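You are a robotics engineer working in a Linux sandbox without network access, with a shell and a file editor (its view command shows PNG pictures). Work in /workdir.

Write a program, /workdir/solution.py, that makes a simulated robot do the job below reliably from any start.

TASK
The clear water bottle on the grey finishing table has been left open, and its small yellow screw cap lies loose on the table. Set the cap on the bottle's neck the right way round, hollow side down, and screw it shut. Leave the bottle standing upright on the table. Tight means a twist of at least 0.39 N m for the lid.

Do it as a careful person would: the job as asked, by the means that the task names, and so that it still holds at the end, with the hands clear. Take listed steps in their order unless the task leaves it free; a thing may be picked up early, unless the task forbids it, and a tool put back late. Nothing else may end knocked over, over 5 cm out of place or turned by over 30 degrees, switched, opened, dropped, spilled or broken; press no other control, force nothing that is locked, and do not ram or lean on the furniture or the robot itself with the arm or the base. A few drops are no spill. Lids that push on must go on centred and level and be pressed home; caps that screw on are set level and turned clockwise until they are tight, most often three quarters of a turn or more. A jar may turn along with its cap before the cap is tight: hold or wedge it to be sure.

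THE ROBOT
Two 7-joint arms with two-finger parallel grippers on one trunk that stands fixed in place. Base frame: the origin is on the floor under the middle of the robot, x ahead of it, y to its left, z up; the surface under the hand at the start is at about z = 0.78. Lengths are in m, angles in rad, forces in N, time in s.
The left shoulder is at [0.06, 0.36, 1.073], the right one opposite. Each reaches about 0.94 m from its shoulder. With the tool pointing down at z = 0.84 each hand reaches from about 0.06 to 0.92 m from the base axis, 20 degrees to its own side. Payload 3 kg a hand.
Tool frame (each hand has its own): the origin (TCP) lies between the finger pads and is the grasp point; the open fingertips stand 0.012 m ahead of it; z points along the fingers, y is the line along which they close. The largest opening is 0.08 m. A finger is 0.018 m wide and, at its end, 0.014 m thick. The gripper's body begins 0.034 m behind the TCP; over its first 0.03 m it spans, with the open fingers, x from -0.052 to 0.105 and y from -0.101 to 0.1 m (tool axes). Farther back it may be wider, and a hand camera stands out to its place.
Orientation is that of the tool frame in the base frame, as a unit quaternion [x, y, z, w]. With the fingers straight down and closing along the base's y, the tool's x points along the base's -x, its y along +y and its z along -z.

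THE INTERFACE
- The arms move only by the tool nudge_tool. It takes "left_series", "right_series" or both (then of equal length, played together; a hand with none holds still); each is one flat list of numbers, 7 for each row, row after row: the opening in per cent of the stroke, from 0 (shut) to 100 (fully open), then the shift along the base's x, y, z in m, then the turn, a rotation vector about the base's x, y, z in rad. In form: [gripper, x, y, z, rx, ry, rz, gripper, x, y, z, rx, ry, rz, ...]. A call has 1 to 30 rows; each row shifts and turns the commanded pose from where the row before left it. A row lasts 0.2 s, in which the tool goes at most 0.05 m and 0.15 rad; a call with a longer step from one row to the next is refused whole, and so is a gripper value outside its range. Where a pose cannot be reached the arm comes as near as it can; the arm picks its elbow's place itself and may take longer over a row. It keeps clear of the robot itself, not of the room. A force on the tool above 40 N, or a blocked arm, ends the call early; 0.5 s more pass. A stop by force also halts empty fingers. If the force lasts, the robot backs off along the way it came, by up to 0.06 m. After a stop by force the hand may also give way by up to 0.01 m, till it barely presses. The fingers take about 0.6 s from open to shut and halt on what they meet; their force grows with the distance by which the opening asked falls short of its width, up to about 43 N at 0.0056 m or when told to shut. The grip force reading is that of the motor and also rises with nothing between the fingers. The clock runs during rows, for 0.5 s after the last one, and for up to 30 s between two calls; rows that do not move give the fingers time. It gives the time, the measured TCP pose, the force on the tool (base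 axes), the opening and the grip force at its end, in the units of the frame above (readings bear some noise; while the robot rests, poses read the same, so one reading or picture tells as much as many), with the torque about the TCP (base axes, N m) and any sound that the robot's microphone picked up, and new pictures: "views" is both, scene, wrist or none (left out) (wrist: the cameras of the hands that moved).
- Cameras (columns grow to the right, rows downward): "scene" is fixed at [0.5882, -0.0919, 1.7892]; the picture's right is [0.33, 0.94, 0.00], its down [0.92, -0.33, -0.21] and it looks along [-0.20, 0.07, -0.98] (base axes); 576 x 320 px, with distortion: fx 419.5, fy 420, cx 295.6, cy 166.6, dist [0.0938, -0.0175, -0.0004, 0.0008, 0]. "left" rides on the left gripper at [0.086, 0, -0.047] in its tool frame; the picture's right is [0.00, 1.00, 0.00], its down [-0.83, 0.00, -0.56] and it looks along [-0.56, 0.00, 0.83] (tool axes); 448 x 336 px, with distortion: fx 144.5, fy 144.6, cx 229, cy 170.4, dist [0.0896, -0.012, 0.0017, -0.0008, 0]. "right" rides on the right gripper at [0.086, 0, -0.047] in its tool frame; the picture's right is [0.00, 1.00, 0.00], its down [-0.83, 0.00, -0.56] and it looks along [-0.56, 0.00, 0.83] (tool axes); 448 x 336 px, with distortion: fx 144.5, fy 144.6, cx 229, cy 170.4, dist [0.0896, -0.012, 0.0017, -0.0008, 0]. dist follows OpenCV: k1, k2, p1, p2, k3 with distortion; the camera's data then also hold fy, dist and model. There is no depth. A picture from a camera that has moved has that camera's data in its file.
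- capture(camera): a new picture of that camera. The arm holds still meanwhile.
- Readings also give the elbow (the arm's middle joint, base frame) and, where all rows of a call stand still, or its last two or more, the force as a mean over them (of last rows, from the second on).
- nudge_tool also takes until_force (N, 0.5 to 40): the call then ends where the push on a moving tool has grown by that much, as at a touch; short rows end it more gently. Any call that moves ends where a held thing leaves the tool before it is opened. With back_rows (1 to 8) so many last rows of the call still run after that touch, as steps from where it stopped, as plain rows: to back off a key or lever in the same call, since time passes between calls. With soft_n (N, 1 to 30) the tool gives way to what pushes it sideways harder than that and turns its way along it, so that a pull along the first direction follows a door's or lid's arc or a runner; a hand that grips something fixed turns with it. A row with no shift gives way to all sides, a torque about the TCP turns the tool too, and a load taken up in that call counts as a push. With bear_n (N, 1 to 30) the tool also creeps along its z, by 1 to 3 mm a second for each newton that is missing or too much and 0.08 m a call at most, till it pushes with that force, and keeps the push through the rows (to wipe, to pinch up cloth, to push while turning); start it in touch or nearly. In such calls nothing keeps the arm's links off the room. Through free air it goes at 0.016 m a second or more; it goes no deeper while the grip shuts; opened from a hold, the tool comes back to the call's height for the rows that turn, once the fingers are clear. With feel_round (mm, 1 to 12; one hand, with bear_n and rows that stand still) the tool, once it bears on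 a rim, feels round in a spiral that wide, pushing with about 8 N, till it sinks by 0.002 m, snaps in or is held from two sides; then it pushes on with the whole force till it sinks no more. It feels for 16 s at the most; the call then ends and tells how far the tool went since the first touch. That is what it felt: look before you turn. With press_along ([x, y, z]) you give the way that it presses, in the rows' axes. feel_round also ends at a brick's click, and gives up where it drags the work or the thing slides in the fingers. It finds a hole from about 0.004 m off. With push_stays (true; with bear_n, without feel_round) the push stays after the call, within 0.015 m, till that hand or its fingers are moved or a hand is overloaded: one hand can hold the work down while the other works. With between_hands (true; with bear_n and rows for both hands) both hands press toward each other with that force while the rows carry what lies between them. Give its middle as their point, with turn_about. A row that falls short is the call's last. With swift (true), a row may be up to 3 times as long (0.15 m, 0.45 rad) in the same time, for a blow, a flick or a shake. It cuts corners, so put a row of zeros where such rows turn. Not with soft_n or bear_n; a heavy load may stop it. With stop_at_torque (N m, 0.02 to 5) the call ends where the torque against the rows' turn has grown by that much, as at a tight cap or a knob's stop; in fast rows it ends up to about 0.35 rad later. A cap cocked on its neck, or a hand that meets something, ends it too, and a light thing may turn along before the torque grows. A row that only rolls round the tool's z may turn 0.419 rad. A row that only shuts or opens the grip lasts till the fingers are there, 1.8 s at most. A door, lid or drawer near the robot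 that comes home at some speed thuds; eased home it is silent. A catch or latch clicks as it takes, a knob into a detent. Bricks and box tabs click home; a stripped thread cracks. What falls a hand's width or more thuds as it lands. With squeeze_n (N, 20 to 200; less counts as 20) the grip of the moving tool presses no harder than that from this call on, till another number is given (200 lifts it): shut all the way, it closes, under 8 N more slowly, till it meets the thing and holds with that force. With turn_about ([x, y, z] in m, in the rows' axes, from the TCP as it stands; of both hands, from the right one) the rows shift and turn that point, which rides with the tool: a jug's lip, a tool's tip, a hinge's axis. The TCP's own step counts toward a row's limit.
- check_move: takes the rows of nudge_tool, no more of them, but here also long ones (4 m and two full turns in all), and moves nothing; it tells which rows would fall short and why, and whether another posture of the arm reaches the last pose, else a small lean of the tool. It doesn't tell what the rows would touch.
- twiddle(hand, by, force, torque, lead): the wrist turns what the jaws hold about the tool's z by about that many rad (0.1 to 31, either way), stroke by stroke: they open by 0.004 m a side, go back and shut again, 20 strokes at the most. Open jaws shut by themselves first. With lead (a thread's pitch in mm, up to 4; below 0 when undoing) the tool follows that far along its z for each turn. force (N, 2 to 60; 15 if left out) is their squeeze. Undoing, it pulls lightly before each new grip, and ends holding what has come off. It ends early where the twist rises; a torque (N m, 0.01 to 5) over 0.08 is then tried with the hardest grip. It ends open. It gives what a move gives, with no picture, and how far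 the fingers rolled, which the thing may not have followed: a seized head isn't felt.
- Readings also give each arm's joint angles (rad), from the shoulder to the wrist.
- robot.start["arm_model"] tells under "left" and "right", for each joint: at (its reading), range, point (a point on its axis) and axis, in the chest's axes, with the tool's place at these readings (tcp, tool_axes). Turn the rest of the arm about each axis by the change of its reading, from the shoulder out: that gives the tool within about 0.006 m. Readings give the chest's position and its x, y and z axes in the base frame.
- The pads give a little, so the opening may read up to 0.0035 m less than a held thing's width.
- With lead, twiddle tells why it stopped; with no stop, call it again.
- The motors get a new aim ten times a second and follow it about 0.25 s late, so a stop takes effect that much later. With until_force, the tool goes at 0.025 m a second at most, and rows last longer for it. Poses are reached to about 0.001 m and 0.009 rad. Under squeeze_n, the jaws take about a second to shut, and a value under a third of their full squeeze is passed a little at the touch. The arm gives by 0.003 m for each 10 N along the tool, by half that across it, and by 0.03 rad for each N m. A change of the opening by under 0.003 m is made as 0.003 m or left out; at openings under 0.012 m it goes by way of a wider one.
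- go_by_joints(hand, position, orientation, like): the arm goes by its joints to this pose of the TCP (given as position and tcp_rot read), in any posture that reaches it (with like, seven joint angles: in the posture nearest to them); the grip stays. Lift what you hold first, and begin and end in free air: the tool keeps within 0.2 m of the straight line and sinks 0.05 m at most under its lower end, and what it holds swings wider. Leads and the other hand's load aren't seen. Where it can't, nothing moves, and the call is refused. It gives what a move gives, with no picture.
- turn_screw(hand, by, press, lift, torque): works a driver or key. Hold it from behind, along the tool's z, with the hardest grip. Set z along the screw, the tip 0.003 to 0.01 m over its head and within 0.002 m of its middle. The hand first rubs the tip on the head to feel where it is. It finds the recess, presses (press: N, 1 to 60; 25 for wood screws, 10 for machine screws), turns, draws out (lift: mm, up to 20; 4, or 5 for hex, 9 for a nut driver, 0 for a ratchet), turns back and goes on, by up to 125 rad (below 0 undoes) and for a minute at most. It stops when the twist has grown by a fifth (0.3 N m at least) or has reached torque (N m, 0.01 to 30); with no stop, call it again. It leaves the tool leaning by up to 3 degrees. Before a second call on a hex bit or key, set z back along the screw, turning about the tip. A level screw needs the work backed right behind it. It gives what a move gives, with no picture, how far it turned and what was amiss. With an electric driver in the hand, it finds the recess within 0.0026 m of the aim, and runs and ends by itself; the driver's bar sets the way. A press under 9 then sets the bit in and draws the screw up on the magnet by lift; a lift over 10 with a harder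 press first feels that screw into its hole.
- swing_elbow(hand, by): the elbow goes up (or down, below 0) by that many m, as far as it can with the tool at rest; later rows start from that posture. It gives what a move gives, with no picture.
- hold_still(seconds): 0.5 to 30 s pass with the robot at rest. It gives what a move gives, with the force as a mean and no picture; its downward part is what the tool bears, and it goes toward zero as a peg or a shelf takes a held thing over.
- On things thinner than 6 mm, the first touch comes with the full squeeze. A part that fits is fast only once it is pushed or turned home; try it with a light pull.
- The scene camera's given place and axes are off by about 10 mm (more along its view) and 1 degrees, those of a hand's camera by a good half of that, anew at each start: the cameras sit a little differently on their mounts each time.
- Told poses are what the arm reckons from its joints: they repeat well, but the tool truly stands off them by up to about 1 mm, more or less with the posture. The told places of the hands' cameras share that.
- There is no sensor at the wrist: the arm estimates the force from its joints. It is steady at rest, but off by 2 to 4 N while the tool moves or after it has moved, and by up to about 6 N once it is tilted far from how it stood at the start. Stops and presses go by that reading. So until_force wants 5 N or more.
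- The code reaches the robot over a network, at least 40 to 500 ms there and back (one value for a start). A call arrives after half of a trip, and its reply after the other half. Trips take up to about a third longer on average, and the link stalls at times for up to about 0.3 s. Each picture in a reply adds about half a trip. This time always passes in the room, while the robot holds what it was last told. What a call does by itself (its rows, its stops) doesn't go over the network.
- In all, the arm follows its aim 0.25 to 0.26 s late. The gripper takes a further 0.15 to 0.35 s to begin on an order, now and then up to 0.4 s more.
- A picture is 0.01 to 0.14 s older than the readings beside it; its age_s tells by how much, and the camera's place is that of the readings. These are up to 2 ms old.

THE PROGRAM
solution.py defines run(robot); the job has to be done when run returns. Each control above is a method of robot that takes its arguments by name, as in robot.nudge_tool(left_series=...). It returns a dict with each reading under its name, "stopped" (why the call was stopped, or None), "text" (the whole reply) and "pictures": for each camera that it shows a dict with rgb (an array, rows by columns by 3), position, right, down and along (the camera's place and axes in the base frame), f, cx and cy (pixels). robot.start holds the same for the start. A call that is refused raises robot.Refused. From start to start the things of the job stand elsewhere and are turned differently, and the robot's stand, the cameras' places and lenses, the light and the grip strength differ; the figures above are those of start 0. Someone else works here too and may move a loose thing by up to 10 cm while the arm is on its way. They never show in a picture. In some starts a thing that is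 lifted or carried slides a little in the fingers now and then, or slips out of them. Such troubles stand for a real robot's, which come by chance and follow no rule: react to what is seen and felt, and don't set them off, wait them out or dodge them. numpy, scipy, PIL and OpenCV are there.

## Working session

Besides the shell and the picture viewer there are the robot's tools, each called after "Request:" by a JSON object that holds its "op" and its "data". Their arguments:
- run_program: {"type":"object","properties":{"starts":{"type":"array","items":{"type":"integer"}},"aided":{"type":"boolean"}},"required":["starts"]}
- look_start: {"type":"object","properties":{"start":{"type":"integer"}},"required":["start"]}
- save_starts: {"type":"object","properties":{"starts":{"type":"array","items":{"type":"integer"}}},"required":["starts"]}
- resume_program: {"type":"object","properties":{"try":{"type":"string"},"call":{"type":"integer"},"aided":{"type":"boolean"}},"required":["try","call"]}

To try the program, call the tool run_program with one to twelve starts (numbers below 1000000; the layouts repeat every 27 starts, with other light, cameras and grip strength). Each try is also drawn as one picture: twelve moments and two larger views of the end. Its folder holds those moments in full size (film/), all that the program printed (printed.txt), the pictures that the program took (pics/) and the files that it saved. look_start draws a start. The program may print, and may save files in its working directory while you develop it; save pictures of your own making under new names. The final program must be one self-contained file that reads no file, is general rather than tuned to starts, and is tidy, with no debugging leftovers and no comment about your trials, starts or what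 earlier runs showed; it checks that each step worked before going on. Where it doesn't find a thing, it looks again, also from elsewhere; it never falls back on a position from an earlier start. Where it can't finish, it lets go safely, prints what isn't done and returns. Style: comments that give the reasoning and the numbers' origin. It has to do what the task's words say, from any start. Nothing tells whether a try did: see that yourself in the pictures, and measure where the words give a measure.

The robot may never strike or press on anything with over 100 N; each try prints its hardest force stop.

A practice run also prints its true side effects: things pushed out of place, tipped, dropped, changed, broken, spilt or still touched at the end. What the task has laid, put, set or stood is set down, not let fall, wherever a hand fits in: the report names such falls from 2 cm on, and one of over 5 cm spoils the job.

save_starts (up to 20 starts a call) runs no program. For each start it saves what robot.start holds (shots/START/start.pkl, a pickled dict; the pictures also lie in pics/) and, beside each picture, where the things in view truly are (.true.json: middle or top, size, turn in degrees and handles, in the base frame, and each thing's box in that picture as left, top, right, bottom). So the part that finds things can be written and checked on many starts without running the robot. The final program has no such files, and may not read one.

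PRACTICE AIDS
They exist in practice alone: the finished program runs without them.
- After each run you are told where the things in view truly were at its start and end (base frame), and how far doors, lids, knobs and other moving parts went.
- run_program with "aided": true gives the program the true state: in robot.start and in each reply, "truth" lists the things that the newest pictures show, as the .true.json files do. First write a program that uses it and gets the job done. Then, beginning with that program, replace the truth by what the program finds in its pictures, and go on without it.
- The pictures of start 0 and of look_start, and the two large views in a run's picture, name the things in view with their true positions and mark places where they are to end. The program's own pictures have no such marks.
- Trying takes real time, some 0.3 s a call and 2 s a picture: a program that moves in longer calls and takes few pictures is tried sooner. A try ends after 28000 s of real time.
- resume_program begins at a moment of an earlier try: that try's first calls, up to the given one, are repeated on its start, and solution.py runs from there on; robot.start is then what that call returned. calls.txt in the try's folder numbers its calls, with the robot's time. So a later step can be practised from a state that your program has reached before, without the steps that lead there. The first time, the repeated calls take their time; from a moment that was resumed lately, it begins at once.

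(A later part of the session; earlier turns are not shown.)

Request:
{"op": "run_program", "data": {"starts": [87,89,93,94,99,100,101,102,103,104,105,106], "aided": true}}

```text
start 87: the program ran to its end; ended at 308 s after 174 calls; force stops 0; side effects: none; picture: runs/018_start87/film.png
truly, at the start (base frame, m): water bottle middle [0.864, 0.055, 0.909], turned 18.0 degrees; drink flask middle [0.542, 0.326, 0.906], turned -139.0 degrees
truly, at the end (base frame, m): water bottle middle [0.863, 0.056, 0.909], turned 13.0 degrees; drink flask middle [0.542, 0.326, 0.906], turned -139.0 degrees
> [0 t=0] survey 
> [11 t=10] calibrate left 67mm lean 40
   mount n=8 [ 0.6  1.7  7.9 -4.8  4.6  3.4] miss 0.37px [-0.9  0.3]
> [35 t=42] calibrate right 39mm lean 60
   mount n=8 [-2.   4.8  6.6 -3.6  9.4  3.1] miss 0.25px [-0.2  0.8]
> [59 t=78] pick_cap left 33mm lean 45
   measure_cap #69 [0.6795 0.514 ] err [-0.5  1. ]mm (0.3, 1.0)
   touch #72 True [0.6793 0.5143 0.7943] model 780.9
> [77 t=142] seat_cap left 107mm lean 45
   measure_ring #86 [0.8631 0.0555] err [-0.9  0.5]mm (15.2, 1.0)
   held #87 prior [-4.8 -0.   5.3] fit [ 0.2 -0.5  0.8  1.6  0. ] s0.92 true [ 0.8 -0.4  0. ] tilt 0
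   touch #90 True [0.8697 0.0533 1.0506] 
   touch #93 True [0.8609 0.0564 1.0455] cap-bottle [0. 0.] z 1.038 tilt 0 in hand [-3.8 -0.3  6.8]
   measure_cap #97 [0.8616 0.0562] err [-1.4  0.2]mm (0.2, 1.0)
> [98 t=172] screw right 31mm lean 90 left 106mm lean 40
   measure_cap #117 [0.8615 0.0562] err [-1.5  0.2]mm (0.1, 1.0)
   measure_cap #121 [0.8615 0.0563] err [-1.5  0.3]mm (0.1, 1.0)
   stroke 55 False False
   stroke 110 False False
   stroke 165 False False
   stroke 220 False False
   stroke 257 True False
   twists [0.46 0.56 0.58 0.57 0.58 0.57 0.67 0.61 0.62]
   stroke 282 False True
   measure_cap #163 [0.8622 0.0557] err [-0.8 -0.3]mm (-0.2, 1.0)
Done: the bottle is screwed shut.
end: 174 calls t=308

start 89: the program ran to its end; ended at 434 s after 260 calls; force stops 0; side effects: none; picture: runs/018_start89/film.png
truly, at the start (base frame, m): water bottle middle [0.582, 0.002, 0.909], turned -25.0 degrees; drink flask middle [0.668, 0.146, 0.906], turned -173.0 degrees
truly, at the end (base frame, m): water bottle middle [0.581, 0.002, 0.909], turned -29.0 degrees; lid middle [0.581, 0.002, 1.035], turned -40.0 degrees; drink flask middle [0.668, 0.147, 0.906], turned -171.0 degrees
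pick_cap left 45mm lean 35
   measure_cap #74 [0.8449 0.0967] err [-0.1  0.7]mm (0.5, 1.0)
   touch #77 True [0.8455 0.0977 0.7951] model 781.3
   ## cap [0.838 0.122 0.841] -> [0.827 0.168 0.786] tilt 180 at call 81 t=146.0
   ## call 81 nudge_tool stopped: stopped in row 7 (left hand): the held thing left the tool; the commanded pose is now the measured one
   ## call 81 heard: thud
Trouble: what was held has left the fingers.
> [87 t=157] survey 
> [98 t=168] pick_cap left 51mm lean 0
   measure_cap #105 [0.8285 0.1695] err [1.5 1.5]mm (-0.1, 0.92)
   touch #108 True [0.8286 0.1696 0.7924] model 780.4
> [113 t=193] turn_over left 113mm lean 90 right 52mm lean 90
   held #122 prior [ 0.2 -0.   5.7] fit [ 1.5 -0.3  2.3  0.7  0.1] s0.83 true [ 1.5 -0.1  3.8] tilt 91
> [129 t=218] seat_cap right 90mm lean 0
   measure_ring #138 [0.5821 0.0019] err [ 0.1 -0.1]mm (14.6, 1.0)
   held #139 prior [0. 0. 2.] fit [ 0.1  0.1 -5.3  2.   0.1] s0.73 true [ 0.1 -0.1 -5.5] tilt 2
   touch #142 True [ 0.5882 -0.0012  1.0418] 
   touch #146 True [ 0.5871 -0.      1.0401] 
   touch #149 True [0.5795 0.0035 1.0356] cap-bottle [0. 0.] z 1.038 tilt 0 in hand [-1.6  0.2 -2.4]
   measure_cap #153 [0.5805 0.0037] err [-0.5  0.7]mm (0.4, 1.0)
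> [154 t=253] screw left 42mm lean -90 right 60mm lean 0
   measure_cap #166 [0.5809 0.0023] err [-0.1 -0.7]mm (0.2, 1.0)
   measure_cap #170 [0.5807 0.0027] err [-0.3 -0.3]mm (0.1, 1.0)
   stroke 137 False False
   stroke 253 True False
   twists [0.34 0.36 0.47 0.57 0.55 0.43 0.32 0.32 0.47 0.42 0.51 0.59 0.71 0.66]
   stroke 291 False True
   measure_cap #205 [0.5787 0.0016] err [-2.3 -0.4]mm (-0.2, 1.0)
> [213 t=359] carry flask left 54mm lean 20
   measure_flask #219 [ 0.7403 -0.0142] err [ 0.3 -0.2]mm (2.1, 1.0)
   ## call 223 nudge_tool stopped: stopped in row 5 (left hand): the held thing left the tool; the commanded pose is now the measured one
Trouble: what was held has left the fingers.
> [229 t=383] survey 
> [242 t=399] carry flask left 61mm lean 20
   measure_flask #251 [ 0.7435 -0.0138] err [0.5 0.2]mm (2.2, 1.0)
   ## flask [ 0.743 -0.014  0.906] -> [ 0.744 -0.014  0.935] tilt 0 at call 255 t=421.7
   ## flask [ 0.744 -0.014  0.935] -> [0.668 0.146 0.936] tilt 0 at call 256 t=426.5
   ## flask [0.668 0.146 0.936] -> [0.668 0.147 0.906] tilt 0 at call 257 t=430.8
   touch #257 True [0.668  0.147  1.0201] 
   measure_flask #260 [0.6681 0.147 ] err [ 0.1 -0. ]mm (1.9, 0.96)
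Done: the bottle is screwed shut.
end: 260 calls t=434

start 93: the program ran to its end; ended at 469 s after 283 calls; force stops 0; side effects: none; picture: runs/018_start93/film.png
truly, at the start (base frame, m): water bottle middle [0.855, -0.043, 0.909], turned 91.0 degrees; drink flask middle [0.639, 0.233, 0.906], turned -141.0 degrees
truly, at the end (base frame, m): water bottle middle [0.856, -0.047, 0.909], turned 92.0 degrees; lid middle [0.856, -0.047, 1.035], turned -6.0 degrees; statement stack middle [1.021, 0.171, 0.825], turned -137.0 degrees; statement stack middle [1.021, 0.171, 0.795], turned -141.0 degrees; drink flask middle [0.639, 0.233, 0.906], turned -141.0 degrees; mobile phone middle [1.088, -0.249, 0.784], turned -41.0 degrees
110 t=166] survey 
> [126 t=187] lay_cap left 45mm lean 35
   ## cap [0.795 0.347 0.804] -> [0.795 0.347 0.787] tilt 1 at call 136 t=207.6
   touch #136 True [0.7953 0.3463 0.7963] 
> [140 t=214] carry bottle right 50mm lean 20
   measure_ring #151 [ 0.8253 -0.0277] err [ 0.3 -0.7]mm (15.1, 1.0)
   ## bottle [ 0.825 -0.028  0.909] -> [ 0.825 -0.027  0.939] tilt 0 at call 155 t=247.7
   ## bottle [ 0.825 -0.027  0.939] -> [ 0.791 -0.027  0.938] tilt 0 at call 156 t=249.2
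   ## bottle [ 0.791 -0.027  0.938] -> [ 0.791 -0.027  0.909] tilt 0 at call 157 t=253.9
   touch #157 True [ 0.7917 -0.027   1.0301] 
   measure_ring #160 [ 0.7915 -0.0268] err [ 0.5 -0.8]mm (15.1, 1.0)
> [160 t=257] pick_cap left 45mm lean 35
   measure_cap #172 [0.7954 0.3474] err [0.4 0.4]mm (0.5, 1.0)
   touch #175 True [0.7957 0.3473 0.7952] model 781.4
> [180 t=292] seat_cap left 110mm lean 35
   measure_ring #189 [ 0.7906 -0.0253] err [-0.4  0.7]mm (15.2, 1.0)
   held #190 prior [-4.5  0.   6.1] fit [-0.2 -0.6  1.2 -2.5  0.2] s0.98 true [ 0.3 -0.1  1. ] tilt 0
   touch #193 True [ 0.7985 -0.0293  1.0515] 
   touch #196 True [ 0.7893 -0.0246  1.0467] cap-bottle [-1.  0.] z 1.038 tilt 0 in hand [-5.1  0.5  7.1]
   measure_cap #200 [ 0.789  -0.0243] err [0.  0.7]mm (0.4, 1.0)
> [201 t=322] screw left 57mm lean -90 right 51mm lean 20
   measure_cap #215 [ 0.7901 -0.0256] err [ 1.1 -0.6]mm (0.2, 1.0)
   measure_cap #219 [ 0.7905 -0.0256] err [ 0.5 -0.6]mm (0.0, 1.0)
   stroke 69 False False
   stroke 137 False False
   stroke 205 False False
   stroke 272 True False
   twists [0.48 0.55 0.61 0.62 0.59 0.81]
   stroke 287 False True
   measure_cap #254 [ 0.7915 -0.0268] err [ 1.5 -0.8]mm (-0.2, 1.0)
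> [266 t=439] carry bottle left 109mm lean 40
   measure_cap #274 [ 0.7895 -0.0252] err [-0.5  0.8]mm (0.1, 1.0)
   ## bottle [ 0.79  -0.026  0.909] -> [ 0.789 -0.026  0.938] tilt 0 at call 278 t=458.6
   ## cap [ 0.79  -0.026  1.035] -> [ 0.789 -0.025  1.064] tilt 0 at call 278 t=458.6
   ## bottle [ 0.789 -0.026  0.938] -> [ 0.855 -0.044  0.938] tilt 1 at call 279 t=461.1
   ## cap [ 0.789 -0.025  1.064] -> [ 0.855 -0.042  1.064] tilt 1 at call 279 t=461.1
   ## bottle [ 0.855 -0.044  0.938] -> [ 0.855 -0.044  0.909] tilt 1 at call 280 t=465.6
   ## cap [ 0.855 -0.042  1.064] -> [ 0.855 -0.042  1.035] tilt 1 at call 280 t=465.6
   touch #280 True [ 0.855  -0.0419  1.0302] 
   measure_cap #283 [ 0.8563 -0.0468] err [0.3 0.2]mm (0.0, 1.0)
Done: the bottle is screwed shut.
end: 283 calls t=468

start 94: the program ran to its end; ended at 254 s after 165 calls; force stops 0; side effects: none; picture: runs/018_start94/film.png
truly, at the start (base frame, m): water bottle middle [0.69, 0.187, 0.909], turned 79.0 degrees; drink flask middle [0.475, 0.456, 0.906], turned -134.0 degrees
truly, at the end (base frame, m): water bottle middle [0.69, 0.187, 0.909], turned 74.0 degrees; drink flask middle [0.475, 0.456, 0.906], turned -134.0 degrees
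> [0 t=0] survey 
> [15 t=17] calibrate left 45mm lean 0
   mount n=8 [-1.9  5.5  2.3 -1.3  7.5 -7.1] miss 0.28px [-0.4  0.8]
> [34 t=40] calibrate right 26mm lean 40
   mount n=8 [-1.9 -8.5  7.2 -1.   6.7  9.6] miss 0.58px [-0.4  1.5]
> [57 t=73] pick_cap left 44mm lean 25
   measure_cap #68 [0.5818 0.5884] err [-0.2  0.4]mm (0.1, 1.0)
   touch #71 True [0.5816 0.5882 0.7949] model 781.1
> [76 t=108] seat_cap left 113mm lean 25
   measure_ring #79 [0.6896 0.1881] err [-0.4  1.1]mm (15.2, 1.0)
   held #80 prior [-3.3 -0.   6.8] fit [-0.8  0.3  2.4 -3.9  0. ] s1.00 true [-0.1 -0.   0.2] tilt 0
   touch #83 True [0.6872 0.18   1.0513] 
   touch #86 True [0.6898 0.1891 1.0462] cap-bottle [0. 0.] z 1.038 tilt 0 in hand [-2.5 -0.5  7.9]
   measure_cap #90 [0.6905 0.1885] err [0.5 0.5]mm (0.0, 1.0)
> [91 t=128] screw left 43mm lean -90 right 33mm lean 40
   measure_cap #106 [0.6903 0.189 ] err [0.3 1. ]mm (0.1, 1.0)
   measure_cap #110 [0.6902 0.1888] err [0.2 0.8]mm (0.1, 1.0)
   stroke 55 False False
   stroke 110 False False
   stroke 164 False False
   stroke 219 False False
   stroke 255 True False
   twists [0.4  0.45 0.5  0.63 0.58 0.6  0.57 0.47 0.46 0.5  0.61 0.82]
   stroke 288 False True
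   measure_cap #155 [0.6898 0.1882] err [-0.2  1.2]mm (-0.2, 1.0)
Done: the bottle is screwed shut.
end: 165 calls t=254

start 99: the program ran to its end; ended at 281 s after 191 calls; force stops 0; side effects: none; picture: runs/018_start99/film.png
truly, at the start (base frame, m): water bottle middle [0.763, 0.016, 0.909], turned 179.0 degrees; drink flask middle [0.334, -0.054, 0.906], turned -91.0 degrees
truly, at the end (base frame, m): water bottle middle [0.752, 0.012, 0.909], turned 162.0 degrees
> [0 t=0] survey 
> [11 t=10] calibrate left 36mm lean 20
   mount n=8 [ 5.2 -2.9 -0.8 -0.7 10.4  0.5] miss 0.36px [0. 1.]
> [34 t=39] calibrate right 36mm lean 20
   mount n=8 [-4.2  2.9 -0.8 -3.  -0.7  0.7] miss 0.46px [-0.2 -0.8]
> [57 t=69] pick_cap left 43mm lean 15
   measure_cap #68 [0.4446 0.1152] err [-0.4  1.2]mm (-0.3, 1.0)
   touch #71 True [0.4447 0.1153 0.7941] model 780.7
> [76 t=101] seat_cap left 115mm lean 15
   measure_ring #83 [0.7634 0.0171] err [0.4 1.1]mm (14.8, 1.0)
   held #84 prior [-1.7 -0.   6.9] fit [-0.1 -0.2  1.9 -2.3 -0. ] s1.00 true [0.1 0.5 0.1] tilt 0
   touch #87 True [0.7667 0.0175 1.0477] 
   touch #90 True [0.7571 0.0177 1.0459] cap-bottle [-3.  0.] z 1.039 tilt 1 in hand [-2.1  0.7  6.6]
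   measure_cap #94 [0.7629 0.0179] err [-0.1  0.9]mm (-0.2, 1.0)
> [95 t=127] screw right 51mm lean -90 left 112mm lean 20
   measure_cap #114 [0.7632 0.0181] err [0.2 1.1]mm (-0.1, 1.0)
   measure_cap #118 [0.7624 0.021 ] err [0.4 1. ]mm (-0.0, 1.0)
   stroke 69 True False
   twists [ 0.02 -0.03 -0.03 -0.07 -0.07 -0.08 -0.11 -0.1  -0.11 -0.12 -0.05 -0.08 -0.06 -0.05]
   stroke 109 False False
   stroke 177 False False
   stroke 246 False False
   stroke 260 True False
   twists [0.48 0.43 0.43 0.38 0.51 0.47 0.59 0.61 0.63 0.67]
   stroke 287 False True
   measure_cap #178 [0.7622 0.0174] err [1.2 0.4]mm (-0.4, 1.0)
Done: the bottle is screwed shut.
end: 191 calls t=281

start 100: the program ran to its end; ended at 278 s after 164 calls; force stops 0; side effects: none; picture: runs/018_start100/film.png
truly, at the start (base frame, m): water bottle middle [0.605, -0.158, 0.909], turned -62.0 degrees; statement stack middle [0.692, 0.168, 0.825], turned -88.0 degrees
truly, at the end (base frame, m): water bottle middle [0.603, -0.157, 0.909], turned -63.0 degrees
> [0 t=0] survey 
> [12 t=14] calibrate left 36mm lean 20
   mount n=8 [-0.5  2.6 -1.2 -2.1 -1.4 -0.8] miss 0.32px [1.2 1.3]
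> [35 t=49] calibrate right 45mm lean 0
   mount n=8 [-3.5  2.5  3.1 -6.3 -4.8  3.6] miss 0.36px [-0.2  0.8]
> [56 t=82] pick_cap left 53mm lean 0
   measure_cap #64 [0.4381 0.0884] err [-0.9  0.4]mm (-0.2, 0.94)
   touch #67 True [0.4387 0.0884 0.7925] model 780.5
> [72 t=112] seat_cap left 114mm lean 0
   measure_ring #76 [ 0.6045 -0.1568] err [-0.5  1.2]mm (14.4, 1.0)
   held #77 prior [ 0.1 -0.   5.8] fit [ 0.4  0.4  2.8  0.5 -0.2] s1.00 true [-0.3  0.1  2.1] tilt 0
Trouble: the left hand fell short of its aim.
> [81 t=125] survey 
> [94 t=141] seat_cap left 114mm lean 0
   measure_ring #100 [ 0.6058 -0.156 ] err [0.8 2. ]mm (14.8, 1.0)
   held #101 prior [0.5 0.  5.8] fit [ 0.1 -0.3  5.9 -2.3 -0.1] s0.92 true [-2.4 -0.5  4.8] tilt 0
   touch #104 True [ 0.6044 -0.1636  1.0543] 
   touch #108 True [ 0.6026 -0.1631  1.0539] 
   touch #111 True [ 0.6046 -0.1524  1.048 ] cap-bottle [0. 1.] z 1.038 tilt 1 in hand [-2.2  0.  10.1]
   measure_cap #115 [ 0.6046 -0.1553] err [0.6 2.7]mm (0.1, 1.0)
> [116 t=175] screw left 47mm lean -90 right 117mm lean 0
   measure_cap #126 [ 0.6031 -0.1579] err [-0.9  0.1]mm (0.3, 1.0)
   measure_cap #130 [ 0.6034 -0.1573] err [0.4 0.7]mm (-0.0, 1.0)
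   stroke 137 False False
   stroke 256 True False
   twists [0.46 0.54 0.64 0.68 0.62]
   stroke 270 False True
   measure_cap #156 [ 0.602  -0.1583] err [-1.  -1.3]mm (-0.3, 1.0)
Done: the bottle is screwed shut.
end: 164 calls t=278

start 101: the program ran to its end; ended at 242 s after 157 calls; force stops 0; side effects: none; picture: runs/018_start101/film.png
truly, at the start (base frame, m): water bottle middle [0.425, 0.011, 0.909], turned -14.0 degrees; statement stack middle [0.675, 0.201, 0.825], turned -85.0 degrees; statement stack middle [0.675, 0.201, 0.795], turned -89.0 degrees
truly, at the end (base frame, m): water bottle middle [0.44, -0.02, 0.909], turned -15.0 degrees
> [0 t=0] survey 
> [15 t=14] calibrate left 45mm lean 0
   mount n=8 [ 2.2  0.9  6.  -7.3 -0.4  7. ] miss 0.27px [-0.3 -0.2]
> [34 t=36] calibrate right 45mm lean 0
   mount n=8 [ 6.3  0.4 -1.4 -0.  -0.1 -5.4] miss 0.17px [-0.6  0.4]
> [54 t=60] carry bottle left 47mm lean 0
   measure_ring #61 [0.4245 0.011 ] err [-0.5  0. ]mm (14.9, 1.0)
   ## bottle [0.425 0.011 0.909] -> [0.425 0.011 0.938] tilt 0 at call 65 t=93.4
   ## bottle [0.425 0.011 0.938] -> [ 0.442 -0.019  0.939] tilt 0 at call 66 t=94.7
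   ## bottle [ 0.442 -0.019  0.939] -> [ 0.442 -0.019  0.909] tilt 1 at call 67 t=98.8
   touch #67 True [ 0.4426 -0.0189  1.0306] 
   measure_ring #70 [ 0.44   -0.0191] err [-1.   0.9]mm (14.8, 1.0)
> [70 t=101] pick_cap left 42mm lean 25
   measure_cap #78 [0.426  0.1079] err [ 0.  -0.1]mm (0.0, 1.0)
   touch #81 True [0.426  0.1083 0.795 ] model 781.2
> [86 t=126] seat_cap left 64mm lean 25
   measure_ring #89 [ 0.4402 -0.0192] err [-0.8  0.8]mm (15.1, 1.0)
   held #90 prior [-2.9  0.   7. ] fit [ 0.2  0.   3.1 -3.8  0.2] s1.00 true [-0.   0.1  1.3] tilt 1
   touch #93 True [ 0.447  -0.0213  1.0516] 
   touch #96 True [ 0.4367 -0.0191  1.0469] cap-bottle [-1.  0.] z 1.038 tilt 1 in hand [-3.5 -0.1  8.2]
   measure_cap #100 [ 0.4395 -0.019 ] err [0.5 0. ]mm (0.1, 1.0)
> [101 t=143] screw right 47mm lean -90 left 47mm lean 0
   measure_cap #117 [ 0.4384 -0.0181] err [-0.6  0.9]mm (-0.2, 1.0)
   measure_cap #121 [ 0.4393 -0.0192] err [ 0.3 -0.2]mm (-0.8, 1.0)
   stroke 137 False False
   stroke 257 True False
   twists [0.42 0.56 0.52 0.61 0.73 0.59]
   stroke 273 False True
   measure_cap #148 [ 0.4385 -0.019 ] err [-1.5  1. ]mm (-1.1, 1.0)
Done: the bottle is screwed shut.
end: 157 calls t=242

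start 102: the program ran to its end; ended at 218 s after 146 calls; force stops 0; side effects: none; picture: runs/018_start102/film.png
truly, at the start (base frame, m): water bottle middle [0.763, -0.091, 0.909], turned -25.0 degrees; drink flask middle [0.354, -0.09, 0.906], turned -93.0 degrees; statement stack middle [0.681, 0.153, 0.825], turned -89.0 degrees
truly, at the end (base frame, m): water bottle middle [0.762, -0.091, 0.909], turned -25.0 degrees
> [0 t=0] survey 
> [11 t=9] calibrate left 26mm lean 40
   mount n=8 [-3.4 -1.1 -3.   5.9 -1.7  5.1] miss 0.40px [-0.4  0.5]
> [34 t=37] calibrate right 36mm lean 20
   mount n=8 [-9.1  0.3 -0.2  1.3 13.9 -1.9] miss 0.42px [-0.3  0.3]
> [57 t=66] pick_cap right 41mm lean 0
   measure_cap #66 [0.4262 0.0758] err [ 0.2 -0.2]mm (0.2, 0.96)
   touch #69 True [0.4258 0.0766 0.7923] model 780.3
> [74 t=94] seat_cap right 111mm lean 0
   measure_ring #78 [ 0.7621 -0.0905] err [-0.9  0.5]mm (14.8, 1.0)
   held #79 prior [-0.1 -0.   5.8] fit [ 0.6 -0.2  0.   1.3  0.1] s0.90 true [-0.6 -0.2  0.1] tilt 0
   touch #82 True [ 0.7654 -0.0985  1.0487] 
   touch #85 True [ 0.7613 -0.0894  1.0438] cap-bottle [0. 0.] z 1.038 tilt 0 in hand [-0.8  0.4  5.8]
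   measure_cap #89 [ 0.7614 -0.089 ] err [-0.6  1. ]mm (0.0, 1.0)
> [90 t=115] screw left 43mm lean -90 right 117mm lean 0
   measure_cap #106 [ 0.7621 -0.0905] err [ 0.1 -0.5]mm (0.0, 1.0)
   measure_cap #110 [ 0.762  -0.0914] err [ 0.  -0.4]mm (0.1, 1.0)
   stroke 137 False False
   stroke 252 True False
   twists [0.39 0.47 0.64 0.65 0.74]
   stroke 265 False True
   measure_cap #136 [ 0.7602 -0.0927] err [-1.8 -1.7]mm (-0.2, 1.0)
Done: the bottle is screwed shut.
end: 146 calls t=218

start 103: the program ran to its end; ended at 559 s after 328 calls; force stops 0; side effects: none; picture: runs/018_start103/film.png
truly, at the start (base frame, m): water bottle middle [0.728, -0.166, 0.909], turned 170.0 degrees; drink flask middle [0.637, -0.012, 0.906], turned -177.0 degrees
truly, at the end (base frame, m): water bottle middle [0.731, -0.163, 0.909], turned 170.0 degrees; lid middle [0.731, -0.163, 1.035], turned 176.0 degrees; drink flask middle [0.637, -0.012, 0.906], turned -177.0 degrees; statement stack middle [0.963, -0.192, 0.825], turned -173.0 degrees; statement stack middle [0.963, -0.192, 0.795], turned -177.0 degrees
 t=268] survey 
> [165 t=279] pick_cap right 37mm lean 15
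   measure_cap #172 [ 0.7271 -0.135 ] err [-19.9   1. ]mm (0.0, 0.85)
   touch #175 True [ 0.727  -0.1347  0.7939] model 780.5
   ## cap [ 0.747 -0.136  0.85 ] -> [ 0.725 -0.135  0.787] tilt 180 at call 176 t=300.0
> [180 t=306] turn_over right 64mm lean -79 left 97mm lean -90
   held #190 prior [-2.  -0.   6.9] fit [ 1.8 -0.1 -0.6  2.5  0.2] s1.00 true [ 1.9 -0.3  0.8] tilt 90
> [197 t=335] lay_cap left 24mm lean 0
   ## cap [ 0.662 -0.162  0.808] -> [ 0.662 -0.162  0.789] tilt 0 at call 208 t=357.9
   touch #208 True [ 0.6621 -0.1618  0.7921] 
> [212 t=364] pick_cap right 46mm lean 0
   measure_cap #222 [ 0.6635 -0.1617] err [ 0.5 -0.7]mm (-0.0, 0.96)
   touch #225 True [ 0.6635 -0.1613  0.7924] model 780.4
> [230 t=396] seat_cap right 114mm lean 0
   measure_ring #233 [ 0.6506 -0.3238] err [0.6 0.2]mm (14.8, 1.0)
   held #234 prior [-0.  -0.   5.7] fit [-0.9  0.1  1.9 -2.2 -0.2] s0.83 true [-0.6 -0.   1.4] tilt 1
   touch #237 True [ 0.6497 -0.3169  1.0499] 
   touch #240 True [ 0.6507 -0.3264  1.045 ] cap-bottle [1. 0.] z 1.038 tilt 0 in hand [-1.4 -0.4  7. ]
   measure_cap #244 [ 0.6502 -0.3245] err [ 0.2 -0.5]mm (-0.4, 1.0)
> [245 t=414] screw right 50mm lean -90 left 64mm lean 60
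   measure_cap #255 [ 0.6508 -0.3241] err [ 0.8 -0.1]mm (0.5, 1.0)
   measure_cap #259 [ 0.651  -0.3243] err [ 1.  -0.3]mm (0.5, 1.0)
   stroke 45 False False
   stroke 91 False False
   stroke 137 False False
   stroke 183 False False
   stroke 228 False False
   stroke 261 True False
   twists [0.56 0.51 0.52 0.61 0.53 0.57 0.69 0.88]
   stroke 282 False True
   measure_cap #304 [ 0.6501 -0.3236] err [0.1 0.4]mm (0.3, 1.0)
> [315 t=534] carry bottle right 65mm lean 0
   measure_cap #319 [ 0.648  -0.3257] err [-2.  -1.7]mm (-0.4, 1.0)
   ## bottle [ 0.65  -0.324  0.909] -> [ 0.65  -0.324  0.94 ] tilt 0 at call 323 t=546.8
   ## cap [ 0.65  -0.324  1.035] -> [ 0.65  -0.324  1.066] tilt 0 at call 323 t=546.8
   ## bottle [ 0.65  -0.324  0.94 ] -> [ 0.73  -0.165  0.939] tilt 0 at call 324 t=551.7
   ## cap [ 0.65  -0.324  1.066] -> [ 0.729 -0.166  1.065] tilt 0 at call 324 t=551.7
   ## bottle [ 0.73  -0.165  0.939] -> [ 0.73  -0.164  0.909] tilt 0 at call 325 t=556.2
   ## cap [ 0.729 -0.166  1.065] -> [ 0.73  -0.165  1.035] tilt 0 at call 325 t=556.2
   touch #325 True [ 0.7284 -0.1659  1.0299] 
   measure_cap #328 [ 0.7285 -0.1648] err [-2.5 -1.8]mm (-0.4, 1.0)
Done: the bottle is screwed shut.
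end: 328 calls t=559

start 104: the program ran to its end; ended at 238 s after 156 calls; force stops 0; side effects: none; picture: runs/018_start104/film.png
truly, at the start (base frame, m): water bottle middle [0.777, -0.125, 0.909], turned 163.0 degrees; statement stack middle [0.701, 0.077, 0.825], turned -81.0 degrees; drink flask middle [0.443, -0.205, 0.906], turned -85.0 degrees; statement stack middle [0.701, 0.077, 0.795], turned -85.0 degrees
truly, at the end (base frame, m): water bottle middle [0.776, -0.123, 0.909], turned 162.0 degrees
> [0 t=0] survey 
> [12 t=12] calibrate left 67mm lean 40
   mount n=8 [  4.8  -0.5 -12.1   0.1   2.1   1.6] miss 0.22px [0.3 0. ]
> [35 t=41] calibrate right 36mm lean 20
   measure_ring #49 None  (17.2, 1.0)
   mount n=7 [ 3.2 -2.  14.5  2.4  4.5 -2.5] miss 0.22px [ 0.2 -0.3]
> [57 t=70] pick_cap right 42mm lean 0
   measure_cap #66 [ 0.4585 -0.0339] err [-0.5 -0.9]mm (0.0, 0.94)
   touch #69 True [ 0.4577 -0.0343  0.7923] model 780.3
> [74 t=99] seat_cap right 114mm lean 0
   measure_ring #78 [ 0.7767 -0.1249] err [-0.3  0.1]mm (14.7, 1.0)
   held #79 prior [-0.6  0.   5.7] fit [ 1.2 -0.6  0.8 -0.8 -0.1] s0.85 true [-0.4 -0.2  1.4] tilt 0
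   touch #82 True [ 0.779  -0.1327  1.0495] 
   touch #85 True [ 0.7757 -0.1228  1.0441] cap-bottle [0. 0.] z 1.038 tilt 0 in hand [-0.3  0.2  6.1]
   measure_cap #89 [ 0.7752 -0.1236] err [-0.8 -0.6]mm (0.1, 1.0)
> [90 t=121] screw right 43mm lean -90 left 103mm lean 40
   measure_cap #105 [ 0.7764 -0.1244] err [ 0.4 -1.4]mm (0.4, 1.0)
   measure_cap #109 [ 0.7764 -0.1244] err [ 0.4 -0.4]mm (0.4, 1.0)
   stroke 55 False False
   stroke 110 False False
   stroke 165 False False
   stroke 220 False False
   stroke 265 True False
   twists [0.64 0.7  0.8  0.72]
   stroke 275 False True
   measure_cap #146 [ 0.7767 -0.1239] err [ 0.7 -0.9]mm (0.1, 1.0)
Done: the bottle is screwed shut.
end: 156 calls t=238

start 105: the program ran to its end; ended at 372 s after 215 calls; force stops 0; side effects: none; picture: runs/018_start105/film.png
truly, at the start (base frame, m): water bottle middle [0.718, -0.093, 0.909], turned 7.0 degrees; drink flask middle [0.658, 0.185, 0.906], turned -178.0 degrees
truly, at the end (base frame, m): water bottle middle [0.718, -0.09, 0.909], turned 5.0 degrees; drink flask middle [0.659, 0.187, 0.906], turned 175.0 degrees; lid middle [0.718, -0.09, 1.035], turned -108.0 degrees
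.26px [0.1 0.4]
> [34 t=41] calibrate right 45mm lean 0
   mount n=7 [-2.3 -3.6 -1.2 -3.4  3.2 -4.5] miss 0.31px [-0.4  0.8]
> [53 t=68] carry flask left 101mm lean 0
   measure_flask #60 [0.6566 0.1866] err [-1.4  1.6]mm (2.1, 0.85)
   ## flask [0.658 0.185 0.906] -> [0.658 0.186 0.936] tilt 0 at call 64 t=117.7
   ## flask [0.658 0.186 0.936] -> [ 0.581 -0.009  0.936] tilt 0 at call 65 t=123.3
   ## flask [ 0.581 -0.009  0.936] -> [ 0.581 -0.009  0.906] tilt 0 at call 66 t=127.8
   touch #66 True [ 0.5791 -0.0082  1.0203] 
   measure_flask #69 [ 0.58   -0.0064] err [-1.   1.6]mm (2.1, 0.88)
> [69 t=131] pick_cap left 47mm lean 25
   measure_cap #77 [0.832  0.0818] err [ 0.  -0.2]mm (0.3, 1.0)
   touch #80 True [0.8322 0.0815 0.7943] model 780.5
> [85 t=158] seat_cap left 79mm lean 25
   measure_ring #88 [ 0.7178 -0.0927] err [-0.2  0.3]mm (15.1, 1.0)
   held #89 prior [-3.5 -0.   6.8] fit [ 0.5  0.1  1.9 -4.7  0.2] s1.00 true [ 0.1  0.2 -0.5] tilt 0
   touch #92 True [ 0.7241 -0.0966  1.0503] 
   touch #95 True [ 0.7157 -0.0909  1.0461] cap-bottle [-1.  1.] z 1.038 tilt 1 in hand [-4.5 -0.4  6.8]
   measure_cap #99 [ 0.7175 -0.0916] err [ 0.5 -0.6]mm (0.2, 1.0)
> [100 t=177] screw right 43mm lean -90 left 62mm lean 20
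   measure_cap #117 [ 0.7178 -0.0913] err [ 0.8 -0.3]mm (0.1, 1.0)
   measure_cap #121 [ 0.7195 -0.0906] err [0.5 0.4]mm (0.1, 1.0)
   stroke 69 False False
   stroke 138 False False
   stroke 206 False False
   stroke 273 True False
   twists [0.43 0.51 0.6  0.64 0.59 0.58 0.56 0.54 0.5  0.4  0.34 0.53 0.62 0.57]
   stroke 312 False True
   measure_cap #164 [ 0.7194 -0.0902] err [ 1.4 -0.2]mm (-0.1, 1.0)
> [175 t=305] carry flask left 96mm lean 0
   measure_flask #180 [ 0.5793 -0.0076] err [-1.7  0.4]mm (2.0, 0.92)
   ## call 184 nudge_tool stopped: stopped in row 5 (left hand): the held thing left the tool; the commanded pose is now the measured one
Trouble: what was held has left the fingers.
> [188 t=328] survey 
> [199 t=339] carry flask left 86mm lean 0
   measure_flask #206 [ 0.5793 -0.007 ] err [-1.7 -0. ]mm (2.1, 0.92)
   ## flask [ 0.581 -0.007  0.906] -> [ 0.58  -0.008  0.936] tilt 0 at call 210 t=359.0
   ## flask [ 0.58  -0.008  0.936] -> [0.659 0.186 0.936] tilt 0 at call 211 t=364.5
   ## flask [0.659 0.186 0.936] -> [0.659 0.187 0.906] tilt 0 at call 212 t=368.9
   touch #212 True [0.6574 0.1871 1.0201] 
   measure_flask #215 [0.6568 0.1871] err [-2.2  0.1]mm (2.0, 0.9)
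Done: the bottle is screwed shut.
end: 215 calls t=372

start 106: the program ran to its end; ended at 292 s after 206 calls; force stops 0; side effects: none; picture: runs/018_start106/film.png
truly, at the start (base frame, m): water bottle middle [0.567, -0.288, 0.909], turned 125.0 degrees; drink flask middle [0.62, 0.025, 0.906], turned -177.0 degrees
truly, at the end (base frame, m): water bottle middle [0.567, -0.288, 0.909], turned 125.0 degrees; drink flask middle [0.62, 0.025, 0.906], turned -177.0 degrees; lid middle [0.823, 0.12, 0.786], turned -159.0 degrees; statement stack middle [0.925, -0.161, 0.825], turned -173.0 degrees; statement stack middle [0.925, -0.161, 0.795], turned -177.0 degrees
> [0 t=0] survey 
> [11 t=11] calibrate left 26mm lean 40
   mount n=8 [-4.8  0.4 -0.9 -1.5  4.5  1.8] miss 0.34px [ 0.5 -0.3]
> [34 t=41] calibrate right 45mm lean 0
   mount n=8 [ 0.4 -3.3 -3.   2.6  5.7 -8.2] miss 0.20px [0.  0.3]
> [54 t=69] pick_cap left 42mm lean 25
   measure_cap #62 [0.823  0.0841] err [ 0.  -0.9]mm (0.0, 1.0)
   touch #65 True [0.823  0.0846 0.7952] model 781.4
> [70 t=98] seat_cap left 76mm lean 25
   measure_ring #78 [ 0.5674 -0.2884] err [ 0.4 -0.4]mm (15.1, 1.0)
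   held #79 prior [-3. -0.  7.] fit [ 1.   0.   1.7 -2.2  0.2] s0.98 true [-0.  -0.8  1.4] tilt 0
Trouble: the left hand fell short of its aim.
> [83 t=117] survey 
> [98 t=136] seat_cap left 95mm lean 25
   measure_ring #107 [ 0.5667 -0.2883] err [-0.3 -0.3]mm (15.1, 1.0)
   held #108 prior [-2.1  0.   7.4] fit [-0.3  0.1  0.8 -3.3  0.1] s0.98 true [-1.3 -0.2  0.8] tilt 1
Trouble: the left hand fell short of its aim.
> [112 t=156] survey 
> [130 t=180] seat_cap left 82mm lean 25
   measure_ring #140 [ 0.567  -0.2883] err [ 0.  -0.3]mm (15.0, 1.0)
   held #141 prior [-2.3  0.   7.3] fit [ 0.1  0.4  1.1 -3.4  0.1] s0.96 true [-1.   0.5  1.2] tilt 0
Trouble: the left hand fell short of its aim.
> [145 t=201] survey 
> [162 t=223] seat_cap left 80mm lean 25
   measure_ring #171 [ 0.5669 -0.2882] err [-0.1 -0.2]mm (15.2, 1.0)
   held #172 prior [-2.2  0.   7.3] fit [-0.1  0.3  1.6 -3.   0.1] s0.98 true [-1.2 -0.4  1.7] tilt 0
Trouble: the left hand fell short of its aim.
> [176 t=244] survey 
> [192 t=266] lay_cap left 53mm lean 25
   ## cap [0.823 0.119 0.805] -> [0.824 0.12  0.787] tilt 0 at call 202 t=285.7
   touch #202 True [0.8239 0.1197 0.7952] 
Not done: the cap is not on the bottle.
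end: 206 calls t=292
```

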